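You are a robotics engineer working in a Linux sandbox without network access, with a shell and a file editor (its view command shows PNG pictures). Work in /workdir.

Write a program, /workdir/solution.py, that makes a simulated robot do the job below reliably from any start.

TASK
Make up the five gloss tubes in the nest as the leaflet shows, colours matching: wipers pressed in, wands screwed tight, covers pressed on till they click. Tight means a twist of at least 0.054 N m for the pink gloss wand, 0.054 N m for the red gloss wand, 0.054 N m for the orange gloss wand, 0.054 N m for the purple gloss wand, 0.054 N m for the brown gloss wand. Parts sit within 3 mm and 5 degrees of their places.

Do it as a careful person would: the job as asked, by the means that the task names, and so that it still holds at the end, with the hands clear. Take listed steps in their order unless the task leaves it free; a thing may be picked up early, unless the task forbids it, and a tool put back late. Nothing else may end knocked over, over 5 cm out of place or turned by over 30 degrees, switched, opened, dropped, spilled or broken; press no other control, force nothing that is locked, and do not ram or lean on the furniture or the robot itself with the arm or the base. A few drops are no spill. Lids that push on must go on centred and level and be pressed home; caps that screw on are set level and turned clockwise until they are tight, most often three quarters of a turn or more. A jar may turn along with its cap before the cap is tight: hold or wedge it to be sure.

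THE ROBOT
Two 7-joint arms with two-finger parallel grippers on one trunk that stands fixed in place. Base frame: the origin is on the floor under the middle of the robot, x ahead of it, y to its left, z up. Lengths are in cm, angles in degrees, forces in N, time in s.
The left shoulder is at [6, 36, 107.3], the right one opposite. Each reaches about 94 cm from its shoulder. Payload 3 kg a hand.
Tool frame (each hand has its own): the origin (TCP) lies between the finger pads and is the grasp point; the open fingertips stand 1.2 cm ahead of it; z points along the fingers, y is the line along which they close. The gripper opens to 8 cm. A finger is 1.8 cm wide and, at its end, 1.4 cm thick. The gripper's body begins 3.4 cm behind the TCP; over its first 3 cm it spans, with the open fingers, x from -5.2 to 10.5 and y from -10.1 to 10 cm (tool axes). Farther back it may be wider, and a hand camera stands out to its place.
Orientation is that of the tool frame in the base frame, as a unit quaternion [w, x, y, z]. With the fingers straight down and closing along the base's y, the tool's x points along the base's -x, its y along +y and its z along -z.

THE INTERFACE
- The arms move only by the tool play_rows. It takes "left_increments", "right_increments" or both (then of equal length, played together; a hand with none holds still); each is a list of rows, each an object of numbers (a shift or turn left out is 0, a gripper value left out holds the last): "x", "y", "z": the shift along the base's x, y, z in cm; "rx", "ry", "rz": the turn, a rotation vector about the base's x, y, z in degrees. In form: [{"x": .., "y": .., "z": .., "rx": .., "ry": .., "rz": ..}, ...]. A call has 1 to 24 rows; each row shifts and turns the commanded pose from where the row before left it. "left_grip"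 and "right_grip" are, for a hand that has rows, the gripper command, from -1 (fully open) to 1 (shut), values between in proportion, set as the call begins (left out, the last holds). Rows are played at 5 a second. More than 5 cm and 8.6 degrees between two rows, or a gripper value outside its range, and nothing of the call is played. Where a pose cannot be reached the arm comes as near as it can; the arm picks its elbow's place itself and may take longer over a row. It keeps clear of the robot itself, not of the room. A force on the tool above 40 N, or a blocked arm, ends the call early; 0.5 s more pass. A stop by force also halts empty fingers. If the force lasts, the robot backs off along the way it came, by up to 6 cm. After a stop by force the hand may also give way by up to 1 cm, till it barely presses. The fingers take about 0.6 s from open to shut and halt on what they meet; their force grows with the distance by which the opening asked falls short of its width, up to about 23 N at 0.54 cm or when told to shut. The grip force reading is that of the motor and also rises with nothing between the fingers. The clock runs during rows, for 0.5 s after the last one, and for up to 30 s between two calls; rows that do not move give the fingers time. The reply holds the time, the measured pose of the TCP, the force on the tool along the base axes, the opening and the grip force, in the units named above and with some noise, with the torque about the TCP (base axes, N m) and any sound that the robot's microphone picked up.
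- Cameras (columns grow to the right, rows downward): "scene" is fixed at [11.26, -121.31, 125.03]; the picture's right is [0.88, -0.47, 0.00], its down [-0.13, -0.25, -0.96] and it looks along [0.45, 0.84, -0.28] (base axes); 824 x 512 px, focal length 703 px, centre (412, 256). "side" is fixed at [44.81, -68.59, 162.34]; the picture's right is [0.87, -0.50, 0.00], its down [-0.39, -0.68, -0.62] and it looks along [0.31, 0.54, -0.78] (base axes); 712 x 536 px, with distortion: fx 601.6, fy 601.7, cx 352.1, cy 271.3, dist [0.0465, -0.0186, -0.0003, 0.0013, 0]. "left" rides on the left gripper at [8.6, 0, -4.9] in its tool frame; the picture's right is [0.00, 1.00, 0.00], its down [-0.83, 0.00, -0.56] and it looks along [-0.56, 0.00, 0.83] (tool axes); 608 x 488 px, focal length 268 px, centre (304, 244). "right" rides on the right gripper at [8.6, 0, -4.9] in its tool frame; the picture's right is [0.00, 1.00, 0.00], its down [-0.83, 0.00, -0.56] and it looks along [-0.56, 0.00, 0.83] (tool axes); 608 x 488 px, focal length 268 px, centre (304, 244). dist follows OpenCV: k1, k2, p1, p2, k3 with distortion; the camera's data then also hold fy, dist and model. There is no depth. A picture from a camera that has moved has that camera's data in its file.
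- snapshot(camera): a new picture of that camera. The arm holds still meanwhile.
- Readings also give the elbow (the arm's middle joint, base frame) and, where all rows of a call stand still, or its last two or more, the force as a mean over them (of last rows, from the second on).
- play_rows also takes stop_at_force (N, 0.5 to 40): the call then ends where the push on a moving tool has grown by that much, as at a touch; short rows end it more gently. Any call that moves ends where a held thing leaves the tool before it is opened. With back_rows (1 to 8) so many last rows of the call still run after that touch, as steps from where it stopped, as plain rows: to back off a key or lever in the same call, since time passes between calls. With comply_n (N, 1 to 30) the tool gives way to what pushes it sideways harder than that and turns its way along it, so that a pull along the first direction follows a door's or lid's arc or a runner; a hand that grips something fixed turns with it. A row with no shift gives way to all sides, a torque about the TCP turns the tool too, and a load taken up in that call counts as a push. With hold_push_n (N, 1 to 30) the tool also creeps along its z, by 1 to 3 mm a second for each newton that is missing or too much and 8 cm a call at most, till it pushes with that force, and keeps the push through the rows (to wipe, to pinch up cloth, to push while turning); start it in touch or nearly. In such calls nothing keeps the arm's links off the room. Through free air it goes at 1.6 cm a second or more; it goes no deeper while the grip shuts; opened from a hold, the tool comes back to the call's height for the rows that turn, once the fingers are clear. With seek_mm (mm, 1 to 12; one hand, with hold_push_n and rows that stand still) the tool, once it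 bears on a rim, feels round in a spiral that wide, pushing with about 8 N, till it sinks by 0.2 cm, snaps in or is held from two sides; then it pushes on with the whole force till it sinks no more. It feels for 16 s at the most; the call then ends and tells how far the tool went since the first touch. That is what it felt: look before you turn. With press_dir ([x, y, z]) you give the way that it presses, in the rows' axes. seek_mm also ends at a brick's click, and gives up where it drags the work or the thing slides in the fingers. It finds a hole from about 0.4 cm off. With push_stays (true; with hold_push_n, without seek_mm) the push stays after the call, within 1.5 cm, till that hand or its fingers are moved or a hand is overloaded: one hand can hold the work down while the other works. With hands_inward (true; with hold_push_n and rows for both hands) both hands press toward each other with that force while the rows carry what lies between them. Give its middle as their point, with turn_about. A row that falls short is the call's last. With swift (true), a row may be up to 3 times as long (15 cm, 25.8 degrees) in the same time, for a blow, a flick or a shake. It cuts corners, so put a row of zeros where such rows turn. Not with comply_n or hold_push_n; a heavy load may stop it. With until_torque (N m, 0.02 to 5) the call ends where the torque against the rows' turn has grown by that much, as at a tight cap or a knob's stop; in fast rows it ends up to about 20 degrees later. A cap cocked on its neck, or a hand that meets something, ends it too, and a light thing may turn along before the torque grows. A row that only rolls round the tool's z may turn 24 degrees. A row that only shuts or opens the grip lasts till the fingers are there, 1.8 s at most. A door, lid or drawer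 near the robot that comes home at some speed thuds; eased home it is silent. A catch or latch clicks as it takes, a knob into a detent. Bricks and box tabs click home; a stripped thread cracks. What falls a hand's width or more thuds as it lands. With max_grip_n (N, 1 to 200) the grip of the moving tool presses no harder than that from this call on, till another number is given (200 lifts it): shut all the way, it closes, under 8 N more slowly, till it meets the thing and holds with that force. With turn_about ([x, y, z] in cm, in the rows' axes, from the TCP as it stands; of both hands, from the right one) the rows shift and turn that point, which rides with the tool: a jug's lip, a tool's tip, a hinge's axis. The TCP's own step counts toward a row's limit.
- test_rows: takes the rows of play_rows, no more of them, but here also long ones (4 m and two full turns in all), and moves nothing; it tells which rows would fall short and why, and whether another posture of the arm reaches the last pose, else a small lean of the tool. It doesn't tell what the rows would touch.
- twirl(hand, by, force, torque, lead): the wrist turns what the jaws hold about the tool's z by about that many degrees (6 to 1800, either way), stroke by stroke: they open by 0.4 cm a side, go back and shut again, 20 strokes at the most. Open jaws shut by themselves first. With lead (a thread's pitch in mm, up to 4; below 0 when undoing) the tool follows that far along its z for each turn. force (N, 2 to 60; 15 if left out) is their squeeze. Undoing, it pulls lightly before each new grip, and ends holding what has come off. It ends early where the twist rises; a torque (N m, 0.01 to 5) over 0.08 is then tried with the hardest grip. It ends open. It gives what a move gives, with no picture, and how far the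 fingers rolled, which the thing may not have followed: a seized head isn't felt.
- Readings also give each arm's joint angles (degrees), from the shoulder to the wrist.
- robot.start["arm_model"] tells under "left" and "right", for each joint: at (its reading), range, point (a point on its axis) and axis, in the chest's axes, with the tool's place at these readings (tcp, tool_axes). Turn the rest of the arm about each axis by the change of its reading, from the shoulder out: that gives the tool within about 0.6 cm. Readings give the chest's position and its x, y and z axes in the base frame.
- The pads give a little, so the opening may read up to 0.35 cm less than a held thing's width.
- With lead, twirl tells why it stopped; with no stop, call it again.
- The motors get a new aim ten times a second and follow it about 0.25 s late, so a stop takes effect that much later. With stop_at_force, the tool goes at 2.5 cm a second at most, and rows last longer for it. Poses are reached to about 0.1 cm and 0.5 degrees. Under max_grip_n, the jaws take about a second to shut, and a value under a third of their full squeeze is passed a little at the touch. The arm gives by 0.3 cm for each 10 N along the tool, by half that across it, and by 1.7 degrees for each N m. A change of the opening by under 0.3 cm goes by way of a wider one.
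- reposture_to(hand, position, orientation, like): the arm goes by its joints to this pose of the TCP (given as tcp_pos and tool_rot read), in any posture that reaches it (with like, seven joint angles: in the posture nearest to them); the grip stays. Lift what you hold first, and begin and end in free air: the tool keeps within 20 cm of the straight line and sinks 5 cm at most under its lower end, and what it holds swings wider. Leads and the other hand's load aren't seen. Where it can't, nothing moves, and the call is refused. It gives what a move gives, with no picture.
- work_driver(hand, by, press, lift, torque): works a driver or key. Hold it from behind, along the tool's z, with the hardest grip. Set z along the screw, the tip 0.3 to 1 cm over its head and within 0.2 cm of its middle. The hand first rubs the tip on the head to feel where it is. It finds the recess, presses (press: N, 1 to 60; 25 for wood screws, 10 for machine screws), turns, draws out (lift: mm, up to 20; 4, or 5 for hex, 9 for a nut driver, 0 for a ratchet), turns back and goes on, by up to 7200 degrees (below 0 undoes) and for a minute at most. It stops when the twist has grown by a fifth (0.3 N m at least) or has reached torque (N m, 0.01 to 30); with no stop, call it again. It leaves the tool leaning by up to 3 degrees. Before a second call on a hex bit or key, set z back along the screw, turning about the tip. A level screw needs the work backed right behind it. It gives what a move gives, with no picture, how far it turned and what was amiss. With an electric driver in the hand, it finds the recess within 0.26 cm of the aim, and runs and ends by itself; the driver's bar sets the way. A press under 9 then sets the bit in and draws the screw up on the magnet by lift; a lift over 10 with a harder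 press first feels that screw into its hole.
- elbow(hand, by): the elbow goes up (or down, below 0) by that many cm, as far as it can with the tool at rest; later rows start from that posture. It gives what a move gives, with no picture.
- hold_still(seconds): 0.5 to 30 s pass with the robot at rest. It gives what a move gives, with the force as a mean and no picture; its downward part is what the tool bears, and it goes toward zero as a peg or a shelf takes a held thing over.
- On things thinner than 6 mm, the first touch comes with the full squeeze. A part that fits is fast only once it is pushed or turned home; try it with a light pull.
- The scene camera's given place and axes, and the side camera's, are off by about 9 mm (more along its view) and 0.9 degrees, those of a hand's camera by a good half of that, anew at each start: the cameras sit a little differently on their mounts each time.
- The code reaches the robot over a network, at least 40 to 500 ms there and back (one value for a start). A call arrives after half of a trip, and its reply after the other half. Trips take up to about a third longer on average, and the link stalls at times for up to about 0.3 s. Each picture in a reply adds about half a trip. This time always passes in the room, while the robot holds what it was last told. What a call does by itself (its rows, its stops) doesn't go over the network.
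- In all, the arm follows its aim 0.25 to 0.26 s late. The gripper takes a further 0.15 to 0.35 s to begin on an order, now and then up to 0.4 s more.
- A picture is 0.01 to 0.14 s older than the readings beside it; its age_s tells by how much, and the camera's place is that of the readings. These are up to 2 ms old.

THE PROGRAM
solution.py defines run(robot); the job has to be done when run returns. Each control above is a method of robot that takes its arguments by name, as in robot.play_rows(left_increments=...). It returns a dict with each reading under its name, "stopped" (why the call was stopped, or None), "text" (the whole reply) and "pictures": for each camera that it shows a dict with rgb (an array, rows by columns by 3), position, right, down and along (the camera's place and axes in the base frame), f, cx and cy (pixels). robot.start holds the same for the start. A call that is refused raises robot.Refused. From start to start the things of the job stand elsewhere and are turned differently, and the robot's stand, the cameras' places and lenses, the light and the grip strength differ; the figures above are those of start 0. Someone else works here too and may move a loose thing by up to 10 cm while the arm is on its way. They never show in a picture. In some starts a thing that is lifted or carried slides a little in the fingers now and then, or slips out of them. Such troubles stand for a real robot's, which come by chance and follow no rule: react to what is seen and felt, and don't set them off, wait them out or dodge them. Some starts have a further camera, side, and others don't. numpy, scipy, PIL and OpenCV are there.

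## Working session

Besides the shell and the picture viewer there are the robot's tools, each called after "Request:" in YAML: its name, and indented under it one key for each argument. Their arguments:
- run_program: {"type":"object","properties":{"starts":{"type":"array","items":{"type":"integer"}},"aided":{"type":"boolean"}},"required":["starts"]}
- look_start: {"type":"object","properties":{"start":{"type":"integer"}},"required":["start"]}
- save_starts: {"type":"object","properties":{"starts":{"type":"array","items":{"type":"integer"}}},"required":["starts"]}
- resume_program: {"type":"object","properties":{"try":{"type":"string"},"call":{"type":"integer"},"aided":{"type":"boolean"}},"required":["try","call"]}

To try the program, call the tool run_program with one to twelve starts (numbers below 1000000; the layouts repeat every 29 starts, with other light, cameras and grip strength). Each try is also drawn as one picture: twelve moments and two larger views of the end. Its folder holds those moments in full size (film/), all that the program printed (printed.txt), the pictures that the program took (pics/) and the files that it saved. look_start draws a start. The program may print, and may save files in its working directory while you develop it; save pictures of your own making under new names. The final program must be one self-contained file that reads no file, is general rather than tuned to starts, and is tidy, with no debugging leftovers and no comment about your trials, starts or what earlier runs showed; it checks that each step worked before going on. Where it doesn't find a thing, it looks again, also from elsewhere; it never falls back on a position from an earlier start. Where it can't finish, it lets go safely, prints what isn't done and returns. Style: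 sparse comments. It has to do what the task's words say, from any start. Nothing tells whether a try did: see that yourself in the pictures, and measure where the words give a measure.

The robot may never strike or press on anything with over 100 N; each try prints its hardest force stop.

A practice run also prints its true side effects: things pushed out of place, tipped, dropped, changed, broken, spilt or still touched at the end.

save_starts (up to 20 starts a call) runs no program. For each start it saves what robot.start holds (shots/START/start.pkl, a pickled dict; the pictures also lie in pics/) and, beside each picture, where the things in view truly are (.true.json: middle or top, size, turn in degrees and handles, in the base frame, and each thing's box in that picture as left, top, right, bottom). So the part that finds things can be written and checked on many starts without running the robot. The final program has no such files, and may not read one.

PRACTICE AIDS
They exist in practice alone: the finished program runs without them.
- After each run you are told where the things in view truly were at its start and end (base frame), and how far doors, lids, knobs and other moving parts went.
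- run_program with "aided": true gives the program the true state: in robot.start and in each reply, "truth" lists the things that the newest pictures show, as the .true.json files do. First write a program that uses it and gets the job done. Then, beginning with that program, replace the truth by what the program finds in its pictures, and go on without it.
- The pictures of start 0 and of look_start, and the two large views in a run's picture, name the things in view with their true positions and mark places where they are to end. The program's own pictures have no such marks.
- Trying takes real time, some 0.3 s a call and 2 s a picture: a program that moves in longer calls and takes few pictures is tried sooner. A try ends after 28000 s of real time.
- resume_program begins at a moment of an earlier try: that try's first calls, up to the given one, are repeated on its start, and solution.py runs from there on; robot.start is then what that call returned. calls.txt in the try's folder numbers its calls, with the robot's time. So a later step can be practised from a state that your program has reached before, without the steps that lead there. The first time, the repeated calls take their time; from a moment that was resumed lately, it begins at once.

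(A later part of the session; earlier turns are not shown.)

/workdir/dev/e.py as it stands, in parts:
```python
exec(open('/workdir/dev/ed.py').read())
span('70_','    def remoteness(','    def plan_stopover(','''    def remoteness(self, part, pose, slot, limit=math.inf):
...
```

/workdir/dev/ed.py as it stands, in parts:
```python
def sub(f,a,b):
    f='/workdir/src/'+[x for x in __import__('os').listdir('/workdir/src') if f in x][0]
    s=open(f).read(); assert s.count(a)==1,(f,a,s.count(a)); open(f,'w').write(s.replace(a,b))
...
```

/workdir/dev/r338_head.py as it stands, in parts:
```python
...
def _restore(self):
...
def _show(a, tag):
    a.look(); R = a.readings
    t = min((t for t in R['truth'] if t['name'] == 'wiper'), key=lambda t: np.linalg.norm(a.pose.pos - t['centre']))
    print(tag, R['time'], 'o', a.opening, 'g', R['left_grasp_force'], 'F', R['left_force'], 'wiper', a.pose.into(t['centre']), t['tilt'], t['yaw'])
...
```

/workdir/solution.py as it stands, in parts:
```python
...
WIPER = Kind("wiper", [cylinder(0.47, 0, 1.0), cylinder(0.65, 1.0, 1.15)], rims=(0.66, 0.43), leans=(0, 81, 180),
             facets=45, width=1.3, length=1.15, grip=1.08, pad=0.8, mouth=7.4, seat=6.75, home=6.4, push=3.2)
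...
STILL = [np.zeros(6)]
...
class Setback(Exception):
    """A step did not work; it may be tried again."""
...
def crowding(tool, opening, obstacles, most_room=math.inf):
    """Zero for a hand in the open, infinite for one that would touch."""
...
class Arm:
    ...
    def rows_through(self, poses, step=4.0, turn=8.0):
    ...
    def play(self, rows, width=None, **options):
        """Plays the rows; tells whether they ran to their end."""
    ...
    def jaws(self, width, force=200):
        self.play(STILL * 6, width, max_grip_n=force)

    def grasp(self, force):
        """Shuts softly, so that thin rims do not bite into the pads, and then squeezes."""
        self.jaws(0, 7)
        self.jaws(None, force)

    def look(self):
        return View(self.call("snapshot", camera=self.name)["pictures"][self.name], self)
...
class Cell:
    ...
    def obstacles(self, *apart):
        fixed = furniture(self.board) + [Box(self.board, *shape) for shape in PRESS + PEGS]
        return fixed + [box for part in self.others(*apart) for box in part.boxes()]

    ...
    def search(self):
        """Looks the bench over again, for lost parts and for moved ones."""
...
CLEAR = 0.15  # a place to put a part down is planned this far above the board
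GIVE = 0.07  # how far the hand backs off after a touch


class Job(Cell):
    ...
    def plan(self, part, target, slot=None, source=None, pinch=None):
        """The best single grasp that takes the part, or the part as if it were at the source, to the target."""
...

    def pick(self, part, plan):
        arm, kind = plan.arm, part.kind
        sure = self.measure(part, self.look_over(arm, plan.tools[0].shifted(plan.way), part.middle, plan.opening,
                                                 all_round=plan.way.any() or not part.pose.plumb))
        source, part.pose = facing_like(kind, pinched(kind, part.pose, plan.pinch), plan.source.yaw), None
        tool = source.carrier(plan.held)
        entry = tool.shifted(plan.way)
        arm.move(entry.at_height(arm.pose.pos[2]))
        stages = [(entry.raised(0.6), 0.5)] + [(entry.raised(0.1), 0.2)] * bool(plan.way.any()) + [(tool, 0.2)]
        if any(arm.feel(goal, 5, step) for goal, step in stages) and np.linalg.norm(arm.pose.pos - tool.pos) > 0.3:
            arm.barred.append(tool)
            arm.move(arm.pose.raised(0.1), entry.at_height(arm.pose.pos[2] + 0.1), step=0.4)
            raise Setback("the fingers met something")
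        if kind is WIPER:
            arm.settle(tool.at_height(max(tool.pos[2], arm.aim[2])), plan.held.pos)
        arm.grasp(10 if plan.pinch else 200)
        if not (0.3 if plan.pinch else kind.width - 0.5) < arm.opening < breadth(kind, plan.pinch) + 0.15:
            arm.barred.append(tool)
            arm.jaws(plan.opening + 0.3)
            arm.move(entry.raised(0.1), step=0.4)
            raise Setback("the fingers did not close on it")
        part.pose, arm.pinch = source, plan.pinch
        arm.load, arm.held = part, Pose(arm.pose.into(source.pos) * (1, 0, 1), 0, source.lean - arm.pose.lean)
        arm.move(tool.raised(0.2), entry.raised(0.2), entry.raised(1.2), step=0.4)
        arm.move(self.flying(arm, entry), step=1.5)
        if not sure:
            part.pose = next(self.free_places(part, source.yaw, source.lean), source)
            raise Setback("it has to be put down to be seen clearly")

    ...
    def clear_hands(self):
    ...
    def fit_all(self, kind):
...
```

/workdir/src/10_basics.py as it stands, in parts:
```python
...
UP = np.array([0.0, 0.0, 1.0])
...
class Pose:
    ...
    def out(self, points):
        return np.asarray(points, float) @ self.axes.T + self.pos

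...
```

```bash
cd /workdir && cat src/60_cell.py; cat src/50_plan.py
```

```text
# ---------------------------------------------------------------- the work cell

SURVEY = [(-12, 14, 27, 0, 0), (-8, 36, 22, 0, 15), (2, 24, 19, 50, 0), (-2, 7, 15, 0, -15),
          (-2, 8, 22, -90, 10), (0, 40, 22, -90, 0), (-3, 30, 20, -170, 0), (0, 8, 17, -180, 22)]
PEEKS = [(7, 0, 0), (-5, 0, 0), (3, 7, 0), (3, -7, 0), (0, 7, 0), (0, -7, 0), (0, 0, 6),
         (14, 6, 0), (14, -6, 0), (-13, 0, 0)]
SEEN, FOUND = 0.35, 0.5  # least agreement with the pictures, at an expected place and at a new one


class Cell:
    """What is where, and how to get about without touching it."""

    def __init__(self, robot):
        readings = dict(robot.start)
        self.arms = [Arm(robot, name, readings) for name in ("left", "right")]
        self.parts = [Part(kind, "white" if kind is WIPER else colour)
                      for kind in KINDS for colour in COLOURS]
        self.board = None
        self.surveys = 0

    def place(self, slot, height):
        return Pose(self.board.out(POCKETS[slot]) + height * UP, self.board.yaw)

    def others(self, *apart):
        loads = [arm.load for arm in self.arms]
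        return [part for part in self.parts if part.pose and part not in apart and part not in loads]

    def column(self, slot):
        return [part for part in self.parts if slot is not None and part.slot == slot]

    def blockers(self, *apart):
        return furniture(self.board) + [part.boxes()[0] for part in self.others(*apart)]

    def obstacles(self, *apart):
        fixed = furniture(self.board) + [Box(self.board, *shape) for shape in PRESS + PEGS]
        return fixed + [box for part in self.others(*apart) for box in part.boxes()]

    def taken(self):
        return [Box(self.board, *shape) for shape in PRESS] + [box for part in self.others() for box in part.boxes(0.2)]

    def ground(self, point):
        tops = [box.pose.pos[2] + box.half[2] for box in supports(self.board)
                if (np.abs(box.pose.into(point)[:2]) < box.half[:2]).all()]
        return max([top for top in tops if top < point[2]], default=self.board.pos[2] + BENCH[1][2])

    @property
    def ceiling(self):
        """The height above which nothing stands."""
        tops = [part.pose.out(part.kind.length * UP)[2] for part in self.others()]
        return max(tops + [self.board.pos[2] + 8.2]) + 1.2

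    def flying(self, arm, pose):
        """The pose, raised as far as needed for hand and load to pass over everything."""
        lowest = pose.out(hand_skin(3.0)[0])[:, 2].min()
        if arm.load:
            kind = arm.load.kind
            lowest = min(lowest, pose.carrying(arm.held).out(kind.corners)[:, 2].min() - kind.slide + 0.4)
        return pose.raised(max(0.0, self.ceiling - lowest))

    def route(self, arm, goal):
        """Up, across and down to the goal; by way of the board's middle where the straight way is barred."""
        start, obstacles = arm.pose, furniture(self.board) + [Box(self.board, *PRESS[1])]
        middle = self.board.out((-3, 10 * arm.side, 16))
        ways = [[start, goal], [start, Pose(middle, start.yaw), Pose(middle, goal.yaw), goal]]
        if max(abs(start.lean), abs(goal.lean)) > 25 and len(arm.between(start, goal, 100)) > 9:
            ways.reverse()
        for way, extra in itertools.product(ways, (0, 3, 7)):
            poses = [pose for a, b in zip(way, way[1:]) for pose in [a] + arm.between(a, b, 6, 12)]
            height = extra + max(self.flying(arm, pose.at_height(0)).pos[2] for pose in poses)
            poses, corners = ([pose.at_height(max(height, pose.pos[2])) for pose in group] for group in (poses, way))
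            if all(crowding(pose, 3.0, obstacles) < math.inf for pose in poses[1:]) and arm.can_follow(corners + [goal]):
                return corners + [goal]
        return None

    def park(self, arm):
        """Takes the arm to its rest, and there back to its first posture if it has wound itself up."""
        if np.linalg.norm(arm.pose.pos - arm.rest.pos) > 2:
            with suppress(Setback):
                arm.move(*self.route(arm, arm.rest) or [self.flying(arm, arm.pose).raised(8)])
            wound = np.abs(np.subtract(arm.readings[arm.name + "_joint angles"], arm.posture))[[2, 4]].max() > 45
            if wound or np.linalg.norm(arm.pose.pos - arm.rest.pos) > 2:
                arm.reposture()

    def make_room(self, arm):
        for other in self.arms:
            if other is not arm:
                self.park(other)

    def fly(self, arm, goal, width=None):
        """Takes the arm to a pose in free air; tells whether there was a way."""
        self.make_room(arm)
        route = arm.strain(goal) + crowding(goal, 3.0, furniture(self.board)) < math.inf and self.route(arm, goal)
        if route:
            arm.move(*route, width=width)
        return bool(route)

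    def hover(self, arm, tool, width=None):
        if not self.fly(arm, self.flying(arm, tool), width):
            arm.barred.append(tool)
            raise Setback(f"the {arm.name} arm has no way there")

    def rise(self, arm):
        arm.move(self.flying(arm, arm.pose), step=1.5)

    def survey(self):
        """Pictures of the whole bench, each time from other places."""
        shift = Pose((0, 0, 0), 137 * self.surveys).out((4, 0, 0)) * (self.surveys > 0)
        self.surveys += 1
        views = []
        for arm in self.arms:
            for x, y, z, yaw, lean in SURVEY:
                stand = Pose(self.board.out((x, y * arm.side, z)) + shift, self.board.yaw + yaw * arm.side, lean)
                try:
                    if self.fly(arm, stand, 3.0):
                        views.append(arm.look())
                except Setback:
                    self.park(arm)
        return views

    def find_board(self):
        """Finds the board from high up, then measures it from nearby; gives the near pictures."""
        far = [arm.look() for arm in self.arms]
        for ahead in (42, 52, 62):
            for arm in reversed(self.arms):
                arm.move(arm.pose.at_height(112), Pose((ahead, 30 * arm.side, 112), 0, 10))
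                far.append(arm.look())
            self.board = guess_board(far)
            if self.board:
                near = self.survey()
                self.board, share = calibrate(near, guess_board(far + near) or self.board)
                if share > 0.75:
                    balance_white(near, self.board)
                    return near
                for arm in self.arms:
                    arm.mount = np.zeros(6)
        raise Setback("the board was not found")

    def missing(self, colour):
        return [part for part in self.parts if part.colour == colour and part.pose is None]

    def shown(self, part, views, least=SEEN):
        blockers = self.blockers(part)
        return agreement(part, best_views(views, part.middle, blockers, 5), blockers) > least

    def likely_places(self):
        """Wipers on their pins, and for each slot the next part, as if it had fallen into its place."""
        for pin in self.board.out(WIPER_PINS):
            if all(np.linalg.norm(part.pose.pos - pin) > 1 for part in self.others()):
                yield Part(WIPER, "white", Pose(pin, self.board.yaw))
        for slot, colour in enumerate(COLOURS):
            column = self.column(slot)
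            if len(column) < len(KINDS) and all(part.fast for part in column):
                kind = KINDS[len(column)]
                yield Part(kind, "white" if kind is WIPER else colour, self.place(slot, kind.seat), slot)

    def match(self, missing, lumps, views):
        fits = {part.kind: [explain(part, lump, views, self.blockers(), self.ground) for lump in lumps]
                for part in {part.kind: part for part in missing}.values()}
        scores = np.reshape([score for part in missing for score, _ in fits[part.kind]], (len(missing), len(lumps)))
        for row, column in zip(*linear_sum_assignment(-np.maximum(scores, FOUND))):
            if scores[row, column] > FOUND:
                missing[row].pose = fits[missing[row].kind][column][1].pose

    def identify(self, views):
        """Gives a place to each part that has none, where the pictures show it."""
        for likely in list(self.likely_places()):
            part = next((part for part in self.missing(likely.colour) if part.kind is likely.kind), None)
            if part and self.shown(likely, views, (SEEN + FOUND) / 2):
                part.pose, part.slot = likely.pose, likely.slot
        for pieces in (lambda lump: [lump], ends):
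            for colour in filter(self.missing, COLOURS):
                lumps = coloured_lumps(views, colour, self.board, self.taken())
                self.match(self.missing(colour), [piece for lump in lumps for piece in pieces(lump)], views)
        if self.missing("white"):
            labels = [Box(self.board.raised(1.0), *label) for label in BOARD_LABELS]
            self.match(self.missing("white"), white_specks(views, self.board, self.taken() + labels), views)

    def search(self):
        """Looks the bench over again, for lost parts and for moved ones."""
        for _ in range(2):
            views = self.survey()
            for part in self.others():
                if not part.fast and not self.shown(part, views):
                    part.pose = part.slot = None
            self.identify(views)
            if all(part.pose for part in self.parts):
                break

    def look_over(self, arm, tool, point, width=None, all_round=False):
        """Pictures from above the point, or all round it, and from above the tool's pose, where the arm stays."""
        hover = self.flying(arm, tool)
        stands = [hover.shifted(shift) for shift in Pose((0, 0, 0), hover.yaw).out(PEEKS)]
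        stands = [stand for stand in stands if not Box(self.board, *RACK_TOP).hides(stand.out(CAMERA), point)]
        stands.sort(key=lambda stand: np.linalg.norm((stand.out(CAMERA) - point)[:2]))
        views = []
        for stand in stands:
            fresh = all(np.linalg.norm(stand.pos - view.tool.pos) > 4 for view in views)
            if fresh and len(views) < (4 if all_round else 1) and self.fly(arm, stand, width):
                views.append(arm.look())
        self.hover(arm, tool, width)
        return views + [arm.look()]


# ---------------------------------------------------------------- choosing grasps

@dataclass
class Plan:
    cost: float
    arm: Arm
    held: Pose  # the part in the tool's frame
    source: Pose  # the part's poses, written with the tool's yaw
    target: Pose
    opening: float
    pinch: tuple = None  # with one, the poses are those that the jaws take the part to have
    way: np.ndarray = None  # the level shift from the grasp to where the hand can rise

    @property
    def tools(self):
        return self.source.carrier(self.held), self.target.carrier(self.held)


def facings(kind, pose):
    """The same pose, written with each yaw at which the fingers can close on the part."""
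    if not pose.plumb:
        return [pose, Pose(pose.pos, pose.yaw + 180, -pose.lean)]
    return [Pose(pose.pos, pose.yaw + turn, pose.lean) for turn in range(0, 360, kind.facets)]


def facing_like(kind, pose, yaw):
    return min(facings(kind, pose), key=lambda facing: abs(wrap(facing.yaw - yaw)))


def pinches(part, board):
    """Makeshift ways to take a lying part: the jaws' turn against it, and where along it they close."""
    kind, square = part.kind, wrap(board.yaw - part.pose.yaw, 90)
    turns = [0, 20, -20, 40, -40, 60, -60, square, square - math.copysign(90, square)] + [90] * (kind is not WAND)
    spots = {TUBE: (kind.grip, 3.1, 1.2), WAND: (kind.grip, 4.2, 2.7, 1.2), COVER: (1.7, 3.0, 0.4)}.get(kind)
    most = 25 if kind is COVER else 50  # off its middle, a greater turn squeezes the part away
    return [(turn, spot) for turn in sorted(turns, key=abs) if 70 < abs(part.pose.lean) < 110
            for spot in (spots if spots and abs(turn) < most else (kind.length / 2,))]


def pinched(kind, pose, pinch):
    """The pose of a part that the jaws would hold in the usual way where they pinch this one."""
    turn, spot = pinch or (0, kind.grip)
    return Pose(Pose(pose.out(spot * UP), pose.yaw + turn, pose.lean).out(-kind.grip * UP), pose.yaw + turn, pose.lean)


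def breadth(kind, pinch):
    """The room that the part takes between the jaws."""
    turn = math.radians(abs(pinch[0]) if pinch else 0)
    sin, cos = math.sin(turn), math.cos(turn)
    return min((kind.width + 1.8 * sin) / cos, kind.width * cos + kind.length * sin)


def upright_enough(kind, lean):
    """The lean at which a part is let go to stand; a wiper rights itself the rest of the way."""
    return max(abs(lean) - 65, 0) if kind is WIPER and abs(lean) < 100 else 0


def holds(kind, lean):
    """Ways to hold a part that leans so, with their costs: mid-pad, near a corner, or by the fingertips."""
    grip = kind.length - kind.grip if abs(lean) > 150 and kind is not WAND else kind.grip
    spots = [(0, 0, kind.pad)] + [(0.8, across, max(kind.pad + 0.1, 0.65)) for across in (0.4, -0.4)]
    if kind is not WIPER and lean % 180 == 0:
        spots += [(3 + abs(across), across, 1.25) for across in (0, 0.4, -0.4)]
    for tool_lean in (0, 10, -10, 20, -20, 28, -28, 36, -36, 45, -45, 54):
        slant = wrap(lean - tool_lean)
        for cost, across, ahead in spots:
            yield cost, Pose(Pose((across, 0, -ahead), 0, slant).out(-grip * UP), 0, slant)


def way_out(part, tool, crowded, obstacles, shelter):
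    """The cost and the level shift, square to the jaws, that take hand and part out from under the shelter."""
    corners = part.pose.out(part.kind.corners)
    on_top = part.middle[2] > shelter.pose.pos[2] + shelter.half[2]
    for heading in (0, 180):
        for distance in np.arange(0, 8, 0.7):
            shift = Pose((0, 0, 0), tool.yaw + heading).out((distance, 0, 0))
            cost = crowded(tool.shifted(shift), obstacles) + 2 * distance
            if cost == math.inf:
                break
            part_free = on_top or shelter.distance(corners + shift).min() > 0.2
            if part_free and crowded(tool.shifted(shift), [shelter]) < math.inf:
                return cost, shift
        if not distance:
            break
    return math.inf, None


def best_plan(arms, part, target, opening, at_source, at_target, ceiling):
    """The cheapest way to take the part to the target in one grasp, or None; at_... give a tool's crowding."""
    kind = part.kind

    def options(arm, poses, held):
        found = []
        for pose in poses:
            tool = pose.carrier(held)
            if abs(tool.lean) < (47 if kind is WIPER else 62) and not arm.is_barred(tool):
                strain = arm.strain(tool, ceiling + kind.length + 1 - tool.pos[2])
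                found.append((abs(tool.lean) / 12 + (tool.lean / 45) ** 4 + strain, pose))
        return sorted((option for option in found if option[0] < math.inf), key=lambda option: option[0])

    def cheapest(found, held, crowded):
        least, choice = math.inf, None
        for cost, pose in found:
            if cost < least:
                cost += crowded(pose.carrier(held))
                if cost < least:
                    least, choice = cost, pose
        return least, choice

    candidates = []
    sources, targets = facings(kind, part.pose), facings(kind, target)
    for arm, lean in itertools.product(arms, {source.lean for source in sources}):
        for cost, held in holds(kind, lean):
            picks = options(arm, [source for source in sources if source.lean == lean], held)
            places = picks and options(arm, targets, held)
            if places:
                candidates.append((cost + picks[0][0] + places[0][0], cost, arm, held, picks, places))
    best = Plan(math.inf, None, None, None, None, opening)
    for bound, cost, arm, held, picks, places in sorted(candidates, key=lambda candidate: candidate[0]):
        if bound < best.cost and crowding(ORIGIN, opening, replace(part, pose=held).boxes()) < math.inf:
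            pick_cost, source = cheapest(picks, held, at_source)
            place_cost, place = cheapest(places, held, at_target) if source else (math.inf, None)
            if cost + pick_cost + place_cost < best.cost:
                best = Plan(cost + pick_cost + place_cost, arm, held, source, place, opening)
    return best if best.arm else None
```

```bash
cd /workdir && ls runs | tail -22; sed -n 314,324p runs/047_start338/calls.txt | cut -c1-260; sed -n 40,60p src/15_parts.py
echo; for f in runs/0[3-9]*/trace.txt; do awk '/^>pick white wiper/{p=1;next} /^>/{p=0} p && /\[7, 1.0\]|\[7, 1\]|\[1.0, 7\]/{match($0,/ o[0-9.]+/); a=substr($0,RSTART+2,RLENGTH-2); getline; match($0,/ o[0-9.]+/); print a, substr($0,RSTART+2,RLENGTH-2)}' $f; done | sort | uniq -c
```

```text
047_start326
047_start329
047_start332
047_start335
047_start338
047_start341
047_start344
047_start347
049_start338
050_start338
051_start338
052_start338
053_start338
054_start338
055_start338
056_start338
057_start338
058_start338
059_start338
060_start338
061_start338
062_start338
314 572.7 s play_rows
315 576.8 s play_rows
316 578.4 s play_rows
317 580.0 s play_rows
318 581.6 s play_rows
319 588.5 s play_rows
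320 590.5 s play_rows
321 592.7 s play_rows
322 594.9 s play_rows
323 595.2 s test_rows
324 598.4 s play_rows

    @property
    def corners(self):
        return np.concatenate([*self.solids, *self.pale])

    @property
    def slide(self):
        """How far it can slide down and still be held."""
        return self.length - self.grip + 1.1 - self.pad


TUBE = Kind("tube", [square_bar(0.99, 0.09, 6.2), cylinder(0.68, 6.2, 7.4)], rims=(0.6,), leans=(0,),
            facets=90, width=2.0, length=7.4, grip=4.9, pad=0.0, mouth=2.5, seat=0.0, home=0.0, push=7)
WIPER = Kind("wiper", [cylinder(0.47, 0, 1.0), cylinder(0.65, 1.0, 1.15)], rims=(0.66, 0.43), leans=(0, 81, 180),
             facets=45, width=1.3, length=1.15, grip=1.08, pad=0.8, mouth=7.4, seat=6.75, home=6.4, push=3.2)
WAND = Kind("wand", [cylinder(0.9, 5.5, 7.6), cylinder(0.26, 2.3, 5.5)], rims=(0.885,), leans=(0, 25, 47, 70, 90, 115, 180),
            facets=15, width=1.8, length=7.6, grip=6.75, pad=0.3, mouth=7.55, seat=1.3, home=0.7, push=3,
            pale=(cylinder(0.26, 0, 2.3),))
COVER = Kind("cover", [cylinder(1.08, 0, 3.4)], rims=(1.07,), leans=(0, 90, 95),
             facets=15, width=2.15, length=3.4, grip=2.1, pad=0.2, mouth=8.3, seat=6.3, home=6.2, push=4)
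KINDS = (TUBE, WIPER, WAND, COVER)

      1 0.0 0.0
      1 0.83 0.83
      1 0.86 0.86
      1 0.87 0.87
      1 0.92 0.9
      1 1.07 1.07
      1 1.11 1.11
      1 1.16 1.12
      1 1.16 1.13
      1 1.16 1.17
      1 1.17 1.09
      1 1.17 1.17
      1 1.18 1.09
      2 1.18 1.12
      1 1.18 1.14
      2 1.19 1.12
      1 1.19 1.13
      1 1.19 1.14
      2 1.19 1.15
      1 1.19 1.16
      1 1.2 1.12
      2 1.2 1.14
      1 1.2 1.15
      1 1.21 1.13
      1 1.21 1.17
      1 1.22 1.17
      2 1.23 1.16
      1 1.23 1.18
      1 1.23 1.19
      1 1.23 1.2
      3 1.23 1.21
      3 1.23 1.22
      1 1.24 1.16
      1 1.24 1.17
      4 1.24 1.19
      4 1.24 1.2
      4 1.24 1.21
      1 1.24 1.22
      1 1.24 1.23
      8 1.25 1.18
      6 1.25 1.19
      6 1.25 1.2
      8 1.25 1.21
      3 1.25 1.22
      3 1.25 1.23
      2 1.25 1.24
      2 1.26 1.16
      2 1.26 1.17
      3 1.26 1.18
     11 1.26 1.19
     10 1.26 1.2
     10 1.26 1.21
     11 1.26 1.22
      1 1.26 1.23
      3 1.26 1.24
      1 1.27 1.15
      2 1.27 1.17
      4 1.27 1.18
      8 1.27 1.19
      9 1.27 1.2
      5 1.27 1.21
     15 1.27 1.22
      3 1.27 1.23
      3 1.27 1.24
      2 1.27 1.25
      1 1.28 1.15
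      2 1.28 1.18
      5 1.28 1.19
     11 1.28 1.2
      9 1.28 1.21
      5 1.28 1.22
      7 1.28 1.23
      1 1.28 1.24
      3 1.29 1.17
      3 1.29 1.18
      7 1.29 1.19
      4 1.29 1.2
      6 1.29 1.21
      4 1.29 1.22
      3 1.29 1.23
      1 1.29 1.24
      1 1.3 1.19
      1 1.3 1.2
      2 1.3 1.21
      2 1.3 1.22
      2 1.3 1.23
      1 1.3 1.24
      1 1.31 1.2
      1 1.31 1.22
      1 1.32 1.18
      1 1.33 1.17
      1 1.49 0.0
      1 1.68 1.68
```

```bash
cd /workdir && for d in $(ls -d runs/*start338* | tail -5); do echo $d; cat $d/printed.txt | cut -c1-200 | head -12; done
```

```text
runs/058_start338
after [60.19 28.29 78.79] 624.8 o 2.14 g 0.2 F [-2.0, -3.9, 2.2] wiper [-0.05  0.44 -1.09] 5 130.0
fast 11122 cpu 1
runs/059_start338
after [60.12 28.47 78.82] 597.4 o 2.16 g 0.1 F [-1.4, 2.1, 2.1] wiper [-0.03  0.38 -1.02] 9 90.0
fast 11122 cpu 1
runs/060_start338
after [60.24 28.25 78.78] 599.8 o 2.13 g 0.0 F [-5.4, 0.4, 1.2] wiper [ 0.04  0.44 -1.08] 6 130.0
fast 11122 cpu 1
runs/061_start338
4 [-7.23, 0.41, -0.36] 592.9 o 2.06 g 0.0 F [-6.6, -1.0, -0.2] wiper [ 0.04  0.33 -1.08] 12 90.0
3 [-7.09, 0.62, 0.43] 595.2 o 2.06 g 0.1 F [-6.7, 0.3, -0.2] wiper [ 0.05  0.21 -1.13] 16 90.0
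3 [-5.4, 0.92, -0.16] 597.4 o 2.12 g 0.1 F [-4.5, 0.8, 1.3] wiper [ 0.03  0.2  -1.12] 20 90.0
-10 [0.02, 0.04, -0.12] 601.1 o 2.17 g 0.1 F [-1.0, 0.5, -0.4] wiper [-0.01 -0.01 -1.17] 0 90.0
-4 [0.07, 0.19, 0.05] 603.6 o 2.17 g 0.0 F [-0.3, 0.0, -0.9] wiper [-0.    0.03 -1.01] 0 90.0
-4 [-0.01, -0.09, -0.01] 606.1 o 2.17 g 0.1 F [-0.2, 0.2, 0.5] wiper [-0.04  0.25 -0.97] 0 90.0
8 [-0.15, 0.32, -0.03] 609.4 o 2.17 g 0.0 F [0.5, 0.1, 0.3] wiper [-0.02  0.01 -1.16] 0 90.0
fast 11122 cpu 1
runs/062_start338
7 [-7.68, 0.45, 0.12] 593.5 o 2.05 g 0.0 F [-7.1, -1.1, 0.4] wiper [ 0.01  0.45 -1.09] 12 90.0
4 [-8.01, 0.69, 2.62] 596.0 o 2.02 g 0.1 F [-7.8, 0.4, 1.9] wiper [ 0.1   0.43 -1.07] 16 90.0
4 [-8.68, 0.54, 2.79] 598.4 o 2.06 g 0.1 F [-8.9, 1.8, 3.4] wiper [ 0.04  0.43 -1.05] 21 91.0
-15 [0.0, 0.1, -0.13] 603.2 o 2.2 g 0.0 F [0.2, -0.3, 0.6] wiper [-0.01  0.07 -1.02] 0 99.0
-7 [-0.19, 0.26, -0.11] 606.2 o 2.2 g 0.0 F [-1.4, 0.4, 0.1] wiper [ 0.03  0.04 -1.05] 0 99.0
-4 [-0.18, -0.09, -0.15] 608.6 o 2.2 g 0.0 F [0.5, 0.8, -0.6] wiper [ 0.06  0.07 -1.07] 0 99.0
-4 [0.24, 0.05, 0.14] 611.1 o 2.2 g 0.1 F [0.7, 0.1, -0.3] wiper [ 0.03  0.04 -1.18] 0 99.0
15 [0.18, 0.26, -0.18] 615.8 o 2.2 g 0.1 F [-0.4, -0.4, 0.4] wiper [ 0.    0.08 -1.  ] 0 99.0
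fast 11122 cpu 1
```

```bash
cd /workdir && python - <<'E'
exec(open('/workdir/dev/ed.py').read())
sub('20_arm','''    def grasp(self, force):
        """Shuts softly, so that thin rims do not bite into the pads, and then squeezes."""
        self.jaws(0, 7)
        self.jaws(None, force)

''','')
sub('20_arm','''    @property
    def axes(self):
        w, x''','''    @property
    def tugged(self):
        return np.linalg.norm(self.readings[self.name + "_mean force"][:2]) > 2

    @property
    def axes(self):
        w, x''')
sub('70_job','''GIVE = 0.07  # how far the hand backs off after a touch
''','''GIVE = 0.07  # how far the hand backs off after a touch
SOFT = 7  # the jaws first shut with this force, so that thin rims do not bite into the pads
''')
sub('70_job','''    def pick(self, part, plan):
''','''    def check_rim(self, arm, opening):
        """Opens again; if the wiper then hangs on to a pad and tugs at its pin, rocks the hand to free it."""
        tool = arm.pose
        arm.jaws(opening)
        if arm.tugged:
            for turn in (22, -22, 30, -30):
                tip = Pose(tool.out(-1.2 * UP), tool.yaw, tool.lean + turn)
                rocked = Pose(tip.out(1.2 * UP), tip.yaw, tip.lean)
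                if arm.tugged and crowding(rocked, opening, self.obstacles()) < math.inf:
                    arm.play(arm.rows_through([rocked, tool], turn=1.5))
                    arm.play(STILL * 4)
            arm.barred.append(tool)
            raise Setback("its rim caught in a pad")
        arm.jaws(0, SOFT)

    def pick(self, part, plan):
''')
sub('70_job','''        arm.grasp(10 if plan.pinch else 200)
''','''        arm.jaws(0, SOFT)
        if kind is WIPER and source.plumb and arm.opening < kind.width - 0.07:
            self.check_rim(arm, plan.opening)
        arm.jaws(None, 10 if plan.pinch else 200)
''')
E
grep -n "grasp(" src/*.py; grep -n "def plumb" -A3 src/10_basics.py
cat > dev/x_tail.py <<'E'
def _work(self):
    a, part = _restore(self); part.pose = None
    a.jaws(0, SOFT); print('soft', a.opening)
    try:
        self.check_rim(a, 2.2)
    except Setback as e:
        print(e); _show(a, f"{a.readings['left_mean force']}")
    self.clear_hands(); self.search()
    self.fit_all(WIPER)
Job.work = _work
E
cat dev/r338_head.py | tail -5 | cut -c1-200; cat src/*.py dev/tail.py dev/r338_head.py dev/x_tail.py > solution.py
echo; for f in runs/0[34]*/trace.txt; do grep -E "play_ 6 \[200, 0\.[0-9]+\]" $f | grep -o "M\[[^]]*\]" ; done | python -c "
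import sys,numpy as np
a=np.array([eval(l[1:]) for l in sys.stdin]); n=np.linalg.norm(a[:,:2],axis=1); print(len(n),np.percentile(n,[50,90,99,100]))"
```

```text
75:    def plumb(self):
76-        return abs(self.axes[2, 2]) > 0.999
77-
78-
    print(tag, R['time'], 'o', a.opening, 'g', R['left_grasp_force'], 'F', R['left_force'], 'wiper', a.pose.into(t['centre']), t['tilt'], t['yaw'])
def _lift(self, a, part):
    a.load, a.held = part, Pose(a.pose.into(part.pose.pos) * (1, 0, 1), 0, -a.pose.lean)
    tool = a.pose; a.move(tool.raised(1.2), step=.4); self.rise(a)
    return Plan(0, a, a.held, part.pose, Pose(self.place(2, WIPER.seat).pos, -90), 2.2)

Traceback (most recent call last):
  File "<string>", line 3, in <module>
    a=np.array([eval(l[1:]) for l in sys.stdin]); n=np.linalg.norm(a[:,:2],axis=1); print(len(n),np.percentile(n,[50,90,99,100]))
                                                                   ~^^^^^^
IndexError: too many indices for array: array is 1-dimensional, but 2 were indexed
```

Request:
resume_program:
  try: "047_start338"
  call: 319
  aided: true

```text
start 338: the program ran to its end; ended at 889 s after 166 calls; force stops 0; side effects: none; picture: runs/063_start338/film.png
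truly, at the start (base frame, cm): pink gloss tube middle [50.7, 9.0, 79.6], turned 94.0 degrees; red gloss tube middle [50.3, -10.4, 79.6], turned -6.0 degrees; orange gloss tube middle [44.8, 5.0, 79.6], turned 53.0 degrees; purple gloss tube middle [40.3, -4.2, 79.6], turned 52.0 degrees; brown gloss tube middle [43.9, 0.4, 79.6], turned 110.0 degrees; wiper middle [45.5, 28.5, 77.7], turned 90.0 degrees; pink gloss wand middle [60.5, -22.5, 80.2], turned 90.0 degrees; pink cover middle [40.6, -9.8, 77.6], turned 138.0 degrees; wiper middle [50.5, 28.5, 77.7], turned 90.0 degrees; red gloss wand middle [45.5, -22.5, 80.2], turned 90.0 degrees; red cover middle [64.9, -2.7, 77.6], turned 83.0 degrees; wiper middle [55.5, 28.5, 77.7], turned 90.0 degrees; orange gloss wand middle [65.5, -22.5, 80.2], turned 90.0 degrees; orange cover middle [57.0, -17.5, 77.6], turned 60.0 degrees; wiper middle [60.5, 28.5, 77.7], turned 90.0 degrees; purple gloss wand middle [50.5, -22.5, 80.2], turned 90.0 degrees
truly, at the end (base frame, cm): pink gloss tube middle [57.5, 9.0, 80.4], turned -180.0 degrees; red gloss tube middle [57.5, 4.0, 80.4], turned 90.0 degrees; orange gloss tube middle [57.5, -1.0, 80.4], turned 90.0 degrees; purple gloss tube middle [57.5, -6.0, 80.4], turned 90.0 degrees; brown gloss tube middle [57.5, -11.0, 80.4], turned 90.0 degrees; wiper middle [57.5, 9.0, 83.7], turned 92.0 degrees; pink gloss wand middle [60.5, -22.5, 80.2], turned 90.0 degrees; pink cover middle [40.6, -9.8, 77.6], turned 138.0 degrees; wiper middle [57.5, -11.0, 83.7], turned 88.0 degrees; red gloss wand middle [45.5, -22.5, 80.2], turned 90.0 degrees; red cover middle [64.9, -2.7, 77.6], turned 83.0 degrees; wiper middle [57.5, -6.0, 83.7], turned 90.0 degrees; orange gloss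 wand middle [65.5, -22.5, 80.2], turned 90.0 degrees; orange cover middle [57.0, -17.5, 77.6], turned 60.0 degrees; wiper middle [57.5, 4.0, 83.7], turned -8.0 degrees; purple gloss wand middle [50.5, -22.5, 80.2], turned 90.0 degrees
soft 1.17
its rim caught in a pad
[0.01, -0.1, -0.28] 611.3 o 2.17 g 0.0 F [-0.2, -0.2, 0.5] wiper [-0.01 -0.04 -1.38] 0 84.0
Not done: pink wand, pink cover, red wand, red cover, orange wand, orange cover, purple wand, purple cover, brown wand, brown cover.
fast 22222 cpu 3
```

```bash
cd /workdir && python - <<'E'
import glob,re,numpy as np
worst=[]
for f in glob.glob('runs/0[1-4]*/trace.txt'):
    for h in 'lr':
        M=[eval(m.group(1)) for l in open(f) if f' {h} play_' in l and 'inhand' not in l for m in [re.search(r' M(\[[^]]*\])',l)] if m]
        if len(M)>20:
            n=np.linalg.norm(np.array(M)[:,:2],axis=1); worst.append(np.percentile(n,[50,95]))
print(len(worst),np.max(worst,0),np.median(worst,0))
E
cat src/*.py > solution.py; rm -rf /tmp/src_064; cp -r src /tmp/src_064; md5sum solution.py; python -m pyflakes solution.py 2>&1 | head; python -c "import ast;ast.parse(open('solution.py').read())"; diff <(cat /tmp/src_047/*.py) solution.py
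```

```text
d0fabd469f295fa78b90db9efc22e524  solution.py
python3.13: No module named pyflakes
399a400,403
>     def tugged(self):
>         return np.linalg.norm(self.readings[self.name + "_mean force"][:2]) > 2
> 
>     @property
523,527d526
<     def grasp(self, force):
<         """Shuts softly, so that thin rims do not bite into the pads, and then squeezes."""
<         self.jaws(0, 7)
<         self.jaws(None, force)
< 
1233a1233
> SOFT = 7  # the jaws first shut with this force, so that thin rims do not bite into the pads
1346a1347,1361
>     def check_rim(self, arm, opening):
>         """Opens again; if the wiper then hangs on to a pad and tugs at its pin, rocks the hand to free it."""
>         tool = arm.pose
>         arm.jaws(opening)
>         if arm.tugged:
>             for turn in (22, -22, 30, -30):
>                 tip = Pose(tool.out(-1.2 * UP), tool.yaw, tool.lean + turn)
>                 rocked = Pose(tip.out(1.2 * UP), tip.yaw, tip.lean)
>                 if arm.tugged and crowding(rocked, opening, self.obstacles()) < math.inf:
>                     arm.play(arm.rows_through([rocked, tool], turn=1.5))
>                     arm.play(STILL * 4)
>             arm.barred.append(tool)
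>             raise Setback("its rim caught in a pad")
>         arm.jaws(0, SOFT)
> 
1362c1377,1380
<         arm.grasp(10 if plan.pinch else 200)
---
>         arm.jaws(0, SOFT)
>         if kind is WIPER and source.plumb and arm.opening < kind.width - 0.07:
>             self.check_rim(arm, plan.opening)
>         arm.jaws(None, 10 if plan.pinch else 200)Traceback (most recent call last):
  File "<stdin>", line 8, in <module>
    return _wrapreduction(a, np.maximum, 'max', axis, None, out,
                          keepdims=keepdims, initial=initial, where=where)
    return ufunc.reduce(obj, axis, dtype, out, **passkwargs)
           ~~~~~~~~~~~~^^^^^^^^^^^^^^^^^^^^^^^^^^^^^^^^^^^^^
ValueError: zero-size array to reduction operation maximum which has no identity
```

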